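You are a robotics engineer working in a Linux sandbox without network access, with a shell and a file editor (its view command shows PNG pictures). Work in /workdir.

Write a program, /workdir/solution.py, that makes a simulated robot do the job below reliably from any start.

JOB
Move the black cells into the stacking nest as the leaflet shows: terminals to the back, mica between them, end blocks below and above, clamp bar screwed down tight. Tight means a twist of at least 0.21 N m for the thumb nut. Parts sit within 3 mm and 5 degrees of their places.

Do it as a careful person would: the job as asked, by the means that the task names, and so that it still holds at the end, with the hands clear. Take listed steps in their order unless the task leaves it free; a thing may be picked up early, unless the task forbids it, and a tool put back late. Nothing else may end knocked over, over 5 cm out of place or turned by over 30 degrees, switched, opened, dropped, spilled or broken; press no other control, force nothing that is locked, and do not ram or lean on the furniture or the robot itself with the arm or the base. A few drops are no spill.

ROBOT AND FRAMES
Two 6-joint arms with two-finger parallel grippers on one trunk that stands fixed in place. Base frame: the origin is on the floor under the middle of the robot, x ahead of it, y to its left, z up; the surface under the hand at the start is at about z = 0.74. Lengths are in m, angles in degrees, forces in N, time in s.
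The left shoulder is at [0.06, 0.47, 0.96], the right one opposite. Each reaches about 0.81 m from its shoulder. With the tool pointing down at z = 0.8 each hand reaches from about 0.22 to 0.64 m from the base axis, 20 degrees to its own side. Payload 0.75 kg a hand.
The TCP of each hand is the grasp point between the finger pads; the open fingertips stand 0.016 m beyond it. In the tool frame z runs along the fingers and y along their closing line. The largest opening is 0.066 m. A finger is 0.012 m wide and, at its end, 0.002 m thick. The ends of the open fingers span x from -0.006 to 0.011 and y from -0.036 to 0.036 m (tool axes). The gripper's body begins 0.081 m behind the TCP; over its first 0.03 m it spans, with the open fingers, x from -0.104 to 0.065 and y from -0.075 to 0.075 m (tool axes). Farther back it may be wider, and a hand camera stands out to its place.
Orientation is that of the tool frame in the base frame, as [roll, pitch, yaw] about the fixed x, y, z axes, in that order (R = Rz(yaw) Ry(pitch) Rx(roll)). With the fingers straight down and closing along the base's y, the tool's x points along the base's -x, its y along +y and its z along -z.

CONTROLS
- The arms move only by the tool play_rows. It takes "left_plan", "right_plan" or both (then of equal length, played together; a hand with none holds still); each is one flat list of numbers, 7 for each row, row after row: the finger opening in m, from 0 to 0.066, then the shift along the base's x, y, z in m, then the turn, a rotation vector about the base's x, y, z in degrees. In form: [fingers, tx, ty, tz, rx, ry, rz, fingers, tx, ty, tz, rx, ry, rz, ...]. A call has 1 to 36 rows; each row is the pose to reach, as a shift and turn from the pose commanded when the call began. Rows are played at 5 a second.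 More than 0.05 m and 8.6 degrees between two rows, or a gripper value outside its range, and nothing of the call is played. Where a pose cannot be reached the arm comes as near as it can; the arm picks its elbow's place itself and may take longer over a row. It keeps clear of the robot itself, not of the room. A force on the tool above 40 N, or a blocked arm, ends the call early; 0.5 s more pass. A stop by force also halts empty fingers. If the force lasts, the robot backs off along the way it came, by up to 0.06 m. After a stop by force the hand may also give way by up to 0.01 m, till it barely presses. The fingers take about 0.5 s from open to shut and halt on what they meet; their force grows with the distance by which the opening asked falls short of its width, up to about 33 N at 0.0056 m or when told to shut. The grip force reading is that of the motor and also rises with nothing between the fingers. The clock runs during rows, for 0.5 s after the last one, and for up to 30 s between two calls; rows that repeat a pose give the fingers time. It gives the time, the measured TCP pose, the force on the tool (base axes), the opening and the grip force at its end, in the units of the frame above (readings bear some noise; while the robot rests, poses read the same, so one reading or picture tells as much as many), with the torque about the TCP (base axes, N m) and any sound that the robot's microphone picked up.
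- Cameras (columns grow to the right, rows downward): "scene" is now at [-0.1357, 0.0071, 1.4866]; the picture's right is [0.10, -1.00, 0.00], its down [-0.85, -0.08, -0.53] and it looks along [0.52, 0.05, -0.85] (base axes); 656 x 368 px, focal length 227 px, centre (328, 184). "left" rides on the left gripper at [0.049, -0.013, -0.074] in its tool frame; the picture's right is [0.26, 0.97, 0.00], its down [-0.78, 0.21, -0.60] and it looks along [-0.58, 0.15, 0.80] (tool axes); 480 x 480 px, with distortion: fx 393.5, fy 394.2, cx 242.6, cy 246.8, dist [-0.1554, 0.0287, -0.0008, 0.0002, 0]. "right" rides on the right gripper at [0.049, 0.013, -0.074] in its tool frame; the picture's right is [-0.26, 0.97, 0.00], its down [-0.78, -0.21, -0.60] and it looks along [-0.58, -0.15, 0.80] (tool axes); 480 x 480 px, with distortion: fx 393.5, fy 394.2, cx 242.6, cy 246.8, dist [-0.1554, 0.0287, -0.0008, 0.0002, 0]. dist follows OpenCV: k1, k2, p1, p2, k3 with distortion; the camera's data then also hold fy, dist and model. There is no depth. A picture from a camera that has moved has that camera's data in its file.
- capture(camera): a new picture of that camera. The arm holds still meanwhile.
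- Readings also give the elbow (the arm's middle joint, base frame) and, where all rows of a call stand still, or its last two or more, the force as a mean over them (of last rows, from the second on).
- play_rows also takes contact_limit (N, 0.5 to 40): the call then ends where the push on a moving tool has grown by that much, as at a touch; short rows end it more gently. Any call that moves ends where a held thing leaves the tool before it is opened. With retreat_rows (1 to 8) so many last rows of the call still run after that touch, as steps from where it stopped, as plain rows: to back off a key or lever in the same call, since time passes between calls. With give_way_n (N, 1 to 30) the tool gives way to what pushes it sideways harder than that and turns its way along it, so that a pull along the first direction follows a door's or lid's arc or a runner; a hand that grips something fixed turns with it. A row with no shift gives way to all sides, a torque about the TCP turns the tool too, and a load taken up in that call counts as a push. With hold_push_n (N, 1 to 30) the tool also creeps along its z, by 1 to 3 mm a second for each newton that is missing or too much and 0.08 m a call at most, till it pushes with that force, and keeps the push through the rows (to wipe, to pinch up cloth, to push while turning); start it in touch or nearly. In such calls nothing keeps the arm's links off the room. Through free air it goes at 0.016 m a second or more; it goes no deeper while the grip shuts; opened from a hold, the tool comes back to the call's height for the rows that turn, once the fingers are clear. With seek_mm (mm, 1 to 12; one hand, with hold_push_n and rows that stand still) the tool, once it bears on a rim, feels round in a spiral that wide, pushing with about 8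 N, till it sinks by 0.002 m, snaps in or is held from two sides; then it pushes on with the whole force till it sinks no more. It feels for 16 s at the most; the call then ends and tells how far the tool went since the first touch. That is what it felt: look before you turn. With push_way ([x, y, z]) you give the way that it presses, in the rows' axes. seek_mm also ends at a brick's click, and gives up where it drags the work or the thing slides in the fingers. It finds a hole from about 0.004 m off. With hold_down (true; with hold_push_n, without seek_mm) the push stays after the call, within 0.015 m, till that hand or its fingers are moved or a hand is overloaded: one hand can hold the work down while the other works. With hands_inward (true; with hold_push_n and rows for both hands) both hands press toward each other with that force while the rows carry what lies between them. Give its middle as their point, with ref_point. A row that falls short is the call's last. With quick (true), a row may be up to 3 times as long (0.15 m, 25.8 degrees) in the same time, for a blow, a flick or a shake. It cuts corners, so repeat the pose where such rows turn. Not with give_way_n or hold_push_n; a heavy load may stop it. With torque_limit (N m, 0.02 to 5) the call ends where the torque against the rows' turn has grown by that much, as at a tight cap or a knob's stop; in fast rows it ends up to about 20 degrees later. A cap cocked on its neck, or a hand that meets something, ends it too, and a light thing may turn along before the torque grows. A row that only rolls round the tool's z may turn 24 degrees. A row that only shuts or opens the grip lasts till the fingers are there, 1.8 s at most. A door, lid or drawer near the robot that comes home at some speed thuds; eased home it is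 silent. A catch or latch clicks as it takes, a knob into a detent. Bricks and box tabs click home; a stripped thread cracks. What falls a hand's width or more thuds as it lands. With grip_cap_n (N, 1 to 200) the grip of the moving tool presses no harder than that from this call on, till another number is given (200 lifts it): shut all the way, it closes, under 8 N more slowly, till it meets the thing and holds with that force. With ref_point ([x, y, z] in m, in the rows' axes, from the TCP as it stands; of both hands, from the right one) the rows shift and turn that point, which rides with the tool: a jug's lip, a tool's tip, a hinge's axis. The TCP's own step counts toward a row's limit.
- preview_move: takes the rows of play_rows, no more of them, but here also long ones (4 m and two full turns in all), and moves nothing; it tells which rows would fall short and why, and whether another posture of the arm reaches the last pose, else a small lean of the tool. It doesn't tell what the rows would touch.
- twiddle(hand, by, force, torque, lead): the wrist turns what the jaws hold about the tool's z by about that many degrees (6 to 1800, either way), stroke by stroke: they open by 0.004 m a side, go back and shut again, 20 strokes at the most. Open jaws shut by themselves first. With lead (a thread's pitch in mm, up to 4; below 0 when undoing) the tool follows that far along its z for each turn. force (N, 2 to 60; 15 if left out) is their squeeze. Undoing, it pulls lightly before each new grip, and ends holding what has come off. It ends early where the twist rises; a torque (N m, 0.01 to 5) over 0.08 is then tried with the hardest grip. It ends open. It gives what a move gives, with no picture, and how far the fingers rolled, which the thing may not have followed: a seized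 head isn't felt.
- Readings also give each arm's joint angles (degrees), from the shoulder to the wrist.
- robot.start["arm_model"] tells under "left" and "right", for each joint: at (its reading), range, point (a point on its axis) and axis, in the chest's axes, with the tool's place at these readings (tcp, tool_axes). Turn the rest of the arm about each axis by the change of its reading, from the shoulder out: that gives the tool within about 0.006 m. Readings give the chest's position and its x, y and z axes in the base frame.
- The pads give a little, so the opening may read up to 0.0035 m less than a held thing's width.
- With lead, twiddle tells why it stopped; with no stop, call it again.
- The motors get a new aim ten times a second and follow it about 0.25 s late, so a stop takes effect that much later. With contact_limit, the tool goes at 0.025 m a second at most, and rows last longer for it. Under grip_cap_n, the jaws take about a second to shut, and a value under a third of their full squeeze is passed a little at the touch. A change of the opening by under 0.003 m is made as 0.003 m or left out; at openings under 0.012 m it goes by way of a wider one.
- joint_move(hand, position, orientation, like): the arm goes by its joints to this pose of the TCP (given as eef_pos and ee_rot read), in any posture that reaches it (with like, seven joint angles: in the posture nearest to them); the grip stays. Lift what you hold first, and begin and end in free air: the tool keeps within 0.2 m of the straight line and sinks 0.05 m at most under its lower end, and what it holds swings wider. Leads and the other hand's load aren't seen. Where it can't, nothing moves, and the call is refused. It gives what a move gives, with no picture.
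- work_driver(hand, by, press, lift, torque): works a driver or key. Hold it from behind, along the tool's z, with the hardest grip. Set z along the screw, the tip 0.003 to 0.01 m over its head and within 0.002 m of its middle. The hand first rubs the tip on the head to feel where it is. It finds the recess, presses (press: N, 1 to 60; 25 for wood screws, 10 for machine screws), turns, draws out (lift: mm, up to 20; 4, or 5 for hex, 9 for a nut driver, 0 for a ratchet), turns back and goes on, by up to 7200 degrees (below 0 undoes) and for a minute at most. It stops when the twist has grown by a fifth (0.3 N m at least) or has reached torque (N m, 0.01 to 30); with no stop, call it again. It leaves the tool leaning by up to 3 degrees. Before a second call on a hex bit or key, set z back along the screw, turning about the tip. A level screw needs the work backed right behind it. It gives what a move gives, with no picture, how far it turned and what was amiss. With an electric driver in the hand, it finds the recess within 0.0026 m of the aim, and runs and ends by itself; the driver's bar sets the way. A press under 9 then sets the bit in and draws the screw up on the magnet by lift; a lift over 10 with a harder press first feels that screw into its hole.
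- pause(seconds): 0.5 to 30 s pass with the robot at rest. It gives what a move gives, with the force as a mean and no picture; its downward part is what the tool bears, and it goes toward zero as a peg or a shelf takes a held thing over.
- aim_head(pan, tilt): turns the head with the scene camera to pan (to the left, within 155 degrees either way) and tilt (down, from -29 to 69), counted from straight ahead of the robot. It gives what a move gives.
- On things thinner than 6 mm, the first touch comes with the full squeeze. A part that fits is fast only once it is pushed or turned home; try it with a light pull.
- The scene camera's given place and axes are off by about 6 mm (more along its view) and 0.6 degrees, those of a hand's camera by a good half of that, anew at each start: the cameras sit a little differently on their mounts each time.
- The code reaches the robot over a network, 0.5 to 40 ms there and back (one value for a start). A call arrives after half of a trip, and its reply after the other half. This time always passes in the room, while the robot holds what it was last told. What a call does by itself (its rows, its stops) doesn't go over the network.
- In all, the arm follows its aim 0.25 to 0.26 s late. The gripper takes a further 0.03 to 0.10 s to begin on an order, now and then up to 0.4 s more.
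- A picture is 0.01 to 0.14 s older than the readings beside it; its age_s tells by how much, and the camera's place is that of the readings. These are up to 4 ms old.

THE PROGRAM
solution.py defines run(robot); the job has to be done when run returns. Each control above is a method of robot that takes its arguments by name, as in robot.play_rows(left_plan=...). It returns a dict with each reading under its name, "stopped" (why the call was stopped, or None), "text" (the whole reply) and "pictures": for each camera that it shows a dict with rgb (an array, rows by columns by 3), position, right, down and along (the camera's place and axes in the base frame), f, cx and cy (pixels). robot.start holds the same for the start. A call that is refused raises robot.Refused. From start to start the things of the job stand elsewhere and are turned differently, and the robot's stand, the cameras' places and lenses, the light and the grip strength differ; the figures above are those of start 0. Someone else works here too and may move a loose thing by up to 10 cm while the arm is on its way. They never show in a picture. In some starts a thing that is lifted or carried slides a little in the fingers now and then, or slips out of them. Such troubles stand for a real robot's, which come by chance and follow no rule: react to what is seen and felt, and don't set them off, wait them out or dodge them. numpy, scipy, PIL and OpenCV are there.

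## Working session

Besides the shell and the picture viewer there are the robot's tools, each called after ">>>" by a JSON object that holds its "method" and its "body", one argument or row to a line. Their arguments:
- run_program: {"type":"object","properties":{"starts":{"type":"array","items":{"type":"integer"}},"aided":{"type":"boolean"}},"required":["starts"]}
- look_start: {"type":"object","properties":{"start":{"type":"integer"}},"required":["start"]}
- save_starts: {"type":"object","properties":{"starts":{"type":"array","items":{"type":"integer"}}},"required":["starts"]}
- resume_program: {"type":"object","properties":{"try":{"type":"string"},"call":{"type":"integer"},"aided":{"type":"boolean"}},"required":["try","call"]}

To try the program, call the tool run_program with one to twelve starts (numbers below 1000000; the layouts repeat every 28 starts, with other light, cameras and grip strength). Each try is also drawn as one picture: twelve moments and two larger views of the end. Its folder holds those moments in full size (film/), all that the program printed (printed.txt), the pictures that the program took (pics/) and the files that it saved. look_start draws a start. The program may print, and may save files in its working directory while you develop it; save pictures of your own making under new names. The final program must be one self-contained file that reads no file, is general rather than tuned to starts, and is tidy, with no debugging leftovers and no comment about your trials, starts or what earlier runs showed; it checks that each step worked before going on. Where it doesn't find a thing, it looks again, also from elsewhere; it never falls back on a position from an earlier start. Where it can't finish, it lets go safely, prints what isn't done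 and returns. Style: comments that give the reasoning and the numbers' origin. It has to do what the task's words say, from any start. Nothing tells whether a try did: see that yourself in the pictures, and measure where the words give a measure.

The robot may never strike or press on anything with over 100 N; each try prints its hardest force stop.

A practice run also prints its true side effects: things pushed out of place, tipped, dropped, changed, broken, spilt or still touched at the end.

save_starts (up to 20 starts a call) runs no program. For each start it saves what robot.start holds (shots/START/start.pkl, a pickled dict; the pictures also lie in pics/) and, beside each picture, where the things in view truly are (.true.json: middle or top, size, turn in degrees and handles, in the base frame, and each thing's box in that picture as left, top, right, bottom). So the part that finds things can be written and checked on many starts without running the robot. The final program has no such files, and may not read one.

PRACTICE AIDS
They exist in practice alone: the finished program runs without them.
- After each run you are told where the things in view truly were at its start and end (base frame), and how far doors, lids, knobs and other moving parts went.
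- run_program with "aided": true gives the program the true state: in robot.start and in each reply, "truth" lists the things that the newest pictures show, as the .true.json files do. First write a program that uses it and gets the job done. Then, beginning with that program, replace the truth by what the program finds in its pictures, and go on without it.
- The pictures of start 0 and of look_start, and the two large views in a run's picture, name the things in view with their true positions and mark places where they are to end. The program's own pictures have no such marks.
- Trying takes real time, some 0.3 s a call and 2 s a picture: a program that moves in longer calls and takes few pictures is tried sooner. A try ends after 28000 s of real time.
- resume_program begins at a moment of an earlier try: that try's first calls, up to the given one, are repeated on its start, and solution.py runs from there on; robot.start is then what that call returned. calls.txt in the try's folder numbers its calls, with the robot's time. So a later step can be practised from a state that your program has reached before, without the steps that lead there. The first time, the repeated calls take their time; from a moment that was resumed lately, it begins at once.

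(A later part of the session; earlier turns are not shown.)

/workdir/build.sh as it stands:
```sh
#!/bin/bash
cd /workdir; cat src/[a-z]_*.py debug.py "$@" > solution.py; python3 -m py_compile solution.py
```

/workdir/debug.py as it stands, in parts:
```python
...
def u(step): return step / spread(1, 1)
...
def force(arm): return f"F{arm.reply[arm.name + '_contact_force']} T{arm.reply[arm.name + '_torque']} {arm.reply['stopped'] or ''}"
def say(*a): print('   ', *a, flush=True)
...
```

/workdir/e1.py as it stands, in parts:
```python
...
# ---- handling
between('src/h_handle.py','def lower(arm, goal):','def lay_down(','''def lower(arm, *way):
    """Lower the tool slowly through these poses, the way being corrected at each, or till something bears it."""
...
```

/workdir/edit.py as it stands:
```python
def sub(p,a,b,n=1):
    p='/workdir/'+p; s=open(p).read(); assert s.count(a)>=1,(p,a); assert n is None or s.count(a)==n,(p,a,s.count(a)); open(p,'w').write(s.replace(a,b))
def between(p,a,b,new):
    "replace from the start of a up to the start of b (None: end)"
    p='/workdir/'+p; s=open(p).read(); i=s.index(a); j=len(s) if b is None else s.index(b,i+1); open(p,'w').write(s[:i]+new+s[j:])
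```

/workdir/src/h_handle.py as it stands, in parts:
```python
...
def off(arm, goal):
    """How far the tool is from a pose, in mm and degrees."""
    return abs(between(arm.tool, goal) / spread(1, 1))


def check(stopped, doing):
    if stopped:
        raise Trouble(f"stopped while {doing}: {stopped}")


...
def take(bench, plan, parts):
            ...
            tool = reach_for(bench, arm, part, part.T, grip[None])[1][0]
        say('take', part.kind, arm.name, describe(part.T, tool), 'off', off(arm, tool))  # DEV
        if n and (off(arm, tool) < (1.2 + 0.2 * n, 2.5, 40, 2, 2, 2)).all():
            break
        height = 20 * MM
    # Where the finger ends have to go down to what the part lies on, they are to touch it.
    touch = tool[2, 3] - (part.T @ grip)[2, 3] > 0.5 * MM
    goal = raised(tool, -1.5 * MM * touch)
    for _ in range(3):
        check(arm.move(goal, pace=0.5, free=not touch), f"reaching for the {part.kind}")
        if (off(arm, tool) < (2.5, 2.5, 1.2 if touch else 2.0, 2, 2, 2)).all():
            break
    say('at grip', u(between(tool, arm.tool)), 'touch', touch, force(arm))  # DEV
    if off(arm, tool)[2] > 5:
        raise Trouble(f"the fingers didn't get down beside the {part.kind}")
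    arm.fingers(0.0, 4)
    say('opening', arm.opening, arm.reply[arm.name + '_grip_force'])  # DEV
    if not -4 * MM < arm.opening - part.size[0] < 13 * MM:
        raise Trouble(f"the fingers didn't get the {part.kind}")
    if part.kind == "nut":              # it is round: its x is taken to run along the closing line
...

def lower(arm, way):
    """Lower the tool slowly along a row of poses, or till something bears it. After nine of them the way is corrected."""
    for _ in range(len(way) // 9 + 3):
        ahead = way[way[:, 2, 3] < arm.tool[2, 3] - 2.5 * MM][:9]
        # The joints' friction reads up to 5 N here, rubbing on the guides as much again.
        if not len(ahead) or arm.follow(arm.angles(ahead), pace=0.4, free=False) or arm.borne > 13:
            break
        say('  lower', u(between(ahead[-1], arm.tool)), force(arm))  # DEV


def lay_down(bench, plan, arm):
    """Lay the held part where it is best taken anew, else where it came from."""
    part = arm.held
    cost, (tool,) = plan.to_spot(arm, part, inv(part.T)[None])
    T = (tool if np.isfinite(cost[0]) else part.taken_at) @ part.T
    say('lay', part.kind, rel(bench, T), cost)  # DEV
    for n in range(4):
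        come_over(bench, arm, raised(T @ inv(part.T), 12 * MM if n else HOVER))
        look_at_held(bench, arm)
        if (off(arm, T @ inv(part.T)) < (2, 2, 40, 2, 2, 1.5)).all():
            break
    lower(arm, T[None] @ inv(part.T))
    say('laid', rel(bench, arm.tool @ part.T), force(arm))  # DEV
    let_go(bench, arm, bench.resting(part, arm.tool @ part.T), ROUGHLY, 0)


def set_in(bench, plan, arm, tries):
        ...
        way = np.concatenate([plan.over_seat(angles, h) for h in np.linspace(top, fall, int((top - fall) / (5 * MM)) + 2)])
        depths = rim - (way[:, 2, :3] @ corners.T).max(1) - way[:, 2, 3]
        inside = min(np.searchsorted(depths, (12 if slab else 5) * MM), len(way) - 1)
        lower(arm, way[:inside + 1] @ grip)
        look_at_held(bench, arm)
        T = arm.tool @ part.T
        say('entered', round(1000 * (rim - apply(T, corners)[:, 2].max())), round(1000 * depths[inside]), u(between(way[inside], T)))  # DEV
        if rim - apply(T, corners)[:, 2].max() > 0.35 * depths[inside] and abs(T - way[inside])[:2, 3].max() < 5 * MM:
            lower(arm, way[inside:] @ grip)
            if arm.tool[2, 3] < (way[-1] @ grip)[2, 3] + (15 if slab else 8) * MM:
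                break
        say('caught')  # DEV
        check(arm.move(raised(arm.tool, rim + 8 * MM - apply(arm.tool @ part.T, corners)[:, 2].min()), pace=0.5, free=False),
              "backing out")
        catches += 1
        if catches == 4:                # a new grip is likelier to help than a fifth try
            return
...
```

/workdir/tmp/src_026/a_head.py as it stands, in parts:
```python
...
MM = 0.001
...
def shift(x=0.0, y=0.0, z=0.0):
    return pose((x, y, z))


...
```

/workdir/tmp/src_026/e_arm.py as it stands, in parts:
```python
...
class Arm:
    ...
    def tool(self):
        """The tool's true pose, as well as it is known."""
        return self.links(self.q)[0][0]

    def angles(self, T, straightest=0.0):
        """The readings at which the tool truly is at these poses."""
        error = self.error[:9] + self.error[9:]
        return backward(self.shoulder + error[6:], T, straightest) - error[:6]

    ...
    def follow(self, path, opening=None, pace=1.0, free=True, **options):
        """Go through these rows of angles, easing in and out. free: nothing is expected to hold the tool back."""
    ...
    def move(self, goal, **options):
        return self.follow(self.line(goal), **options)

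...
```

```bash
cd /workdir && python3 - <<'E'
from edit import *
between('src/h_handle.py','def lower(arm, way):','def lay_down','''def lower(arm, way, led=False):
    """Lower the tool slowly along a row of poses, or till something bears it. After nine of them the way is corrected.

    led: guides or studs hold the part, so the tool stays where they have put it sideways."""
    for _ in range(len(way) // 9 + 3):
        above = arm.tool[2, 3] - way[:, 2, 3]
        ahead = shift(*(arm.tool - way[abs(above).argmin()])[:2, 3] * led) @ way[above > 2.5 * MM][:9]
        # The joints' friction reads up to 5 N here, rubbing on the guides as much again.
        if not len(ahead) or arm.follow(arm.angles(ahead), pace=0.4, free=False) or arm.borne > 13:
            break
        say('  lower', u(between(ahead[-1], arm.tool)), force(arm))  # DEV


''')
sub('src/h_handle.py','lower(arm, way[inside:] @ grip)','lower(arm, way[inside:] @ grip, led=True)')
sub('src/h_handle.py','''    for _ in range(3):
        check(arm.move(goal, pace=0.5, free=not touch), f"reaching for the {part.kind}")
        if (off(arm, tool) < (2.5, 2.5, 1.2 if touch else 2.0, 2, 2, 2)).all():
            break''','''    for n in range(7):                  # each move ends a little differently, the more so the farther the arm is stretched
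        check(arm.move(goal, pace=0.5, free=not touch), f"reaching for the {part.kind}")
        if (off(arm, tool) < np.multiply((2.5, 2.5, 1.2 if touch else 2.0, 2, 2, 2), max(1, n / 2))).all():
            break''')
E
sed -n 70,100p src/h_handle.py; cat edit.py; ./build.sh && echo ok
```

```text
def holds(arm):
    return arm.held is not None and arm.opening > arm.held.size[0] - 5 * MM


def look_at_held(bench, arm, unsure=False):
    """Measure the part in the hand: it may have slid."""
    part = arm.held
    bench.look(arm, part, unsure)
    say('held', describe(np.eye(4), inv(part.T)), 'at', rel(bench, arm.tool @ part.T), arm.opening)  # DEV
    if not holds(arm):
        raise Trouble(f"the {part.kind} has slipped out")


def let_go(bench, arm, T, sd, clear):
    """Open the fingers, see that the part lies about at T, and rise to the height clear."""
    part = arm.held
    arm.fingers(min(0.066, arm.opening + 10 * MM), 3)
    arm.held, part.T, part.sd = None, T, sd
    check(bench.rise(arm, 12 * MM), "leaving a part")
    bench.look(arm, part)
    say('rests', rel(bench, part.T), round(part.share, 2))  # DEV
    check(bench.rise(arm, max(clear - arm.tool[2, 3], 15 * MM)), "leaving a part")


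def lower(arm, way, led=False):
    """Lower the tool slowly along a row of poses, or till something bears it. After nine of them the way is corrected.

    led: guides or studs hold the part, so the tool stays where they have put it sideways."""
    for _ in range(len(way) // 9 + 3):
        above = arm.tool[2, 3] - way[:, 2, 3]
def sub(p,a,b,n=1):
    p='/workdir/'+p; s=open(p).read(); assert s.count(a)>=1,(p,a); assert n is None or s.count(a)==n,(p,a,s.count(a)); open(p,'w').write(s.replace(a,b))
def between(p,a,b,new):
    "replace from the start of a up to the start of b (None: end)"
    p='/workdir/'+p; s=open(p).read(); i=s.index(a); j=len(s) if b is None else s.index(b,i+1); open(p,'w').write(s[:i]+new+s[j:])
ok
```

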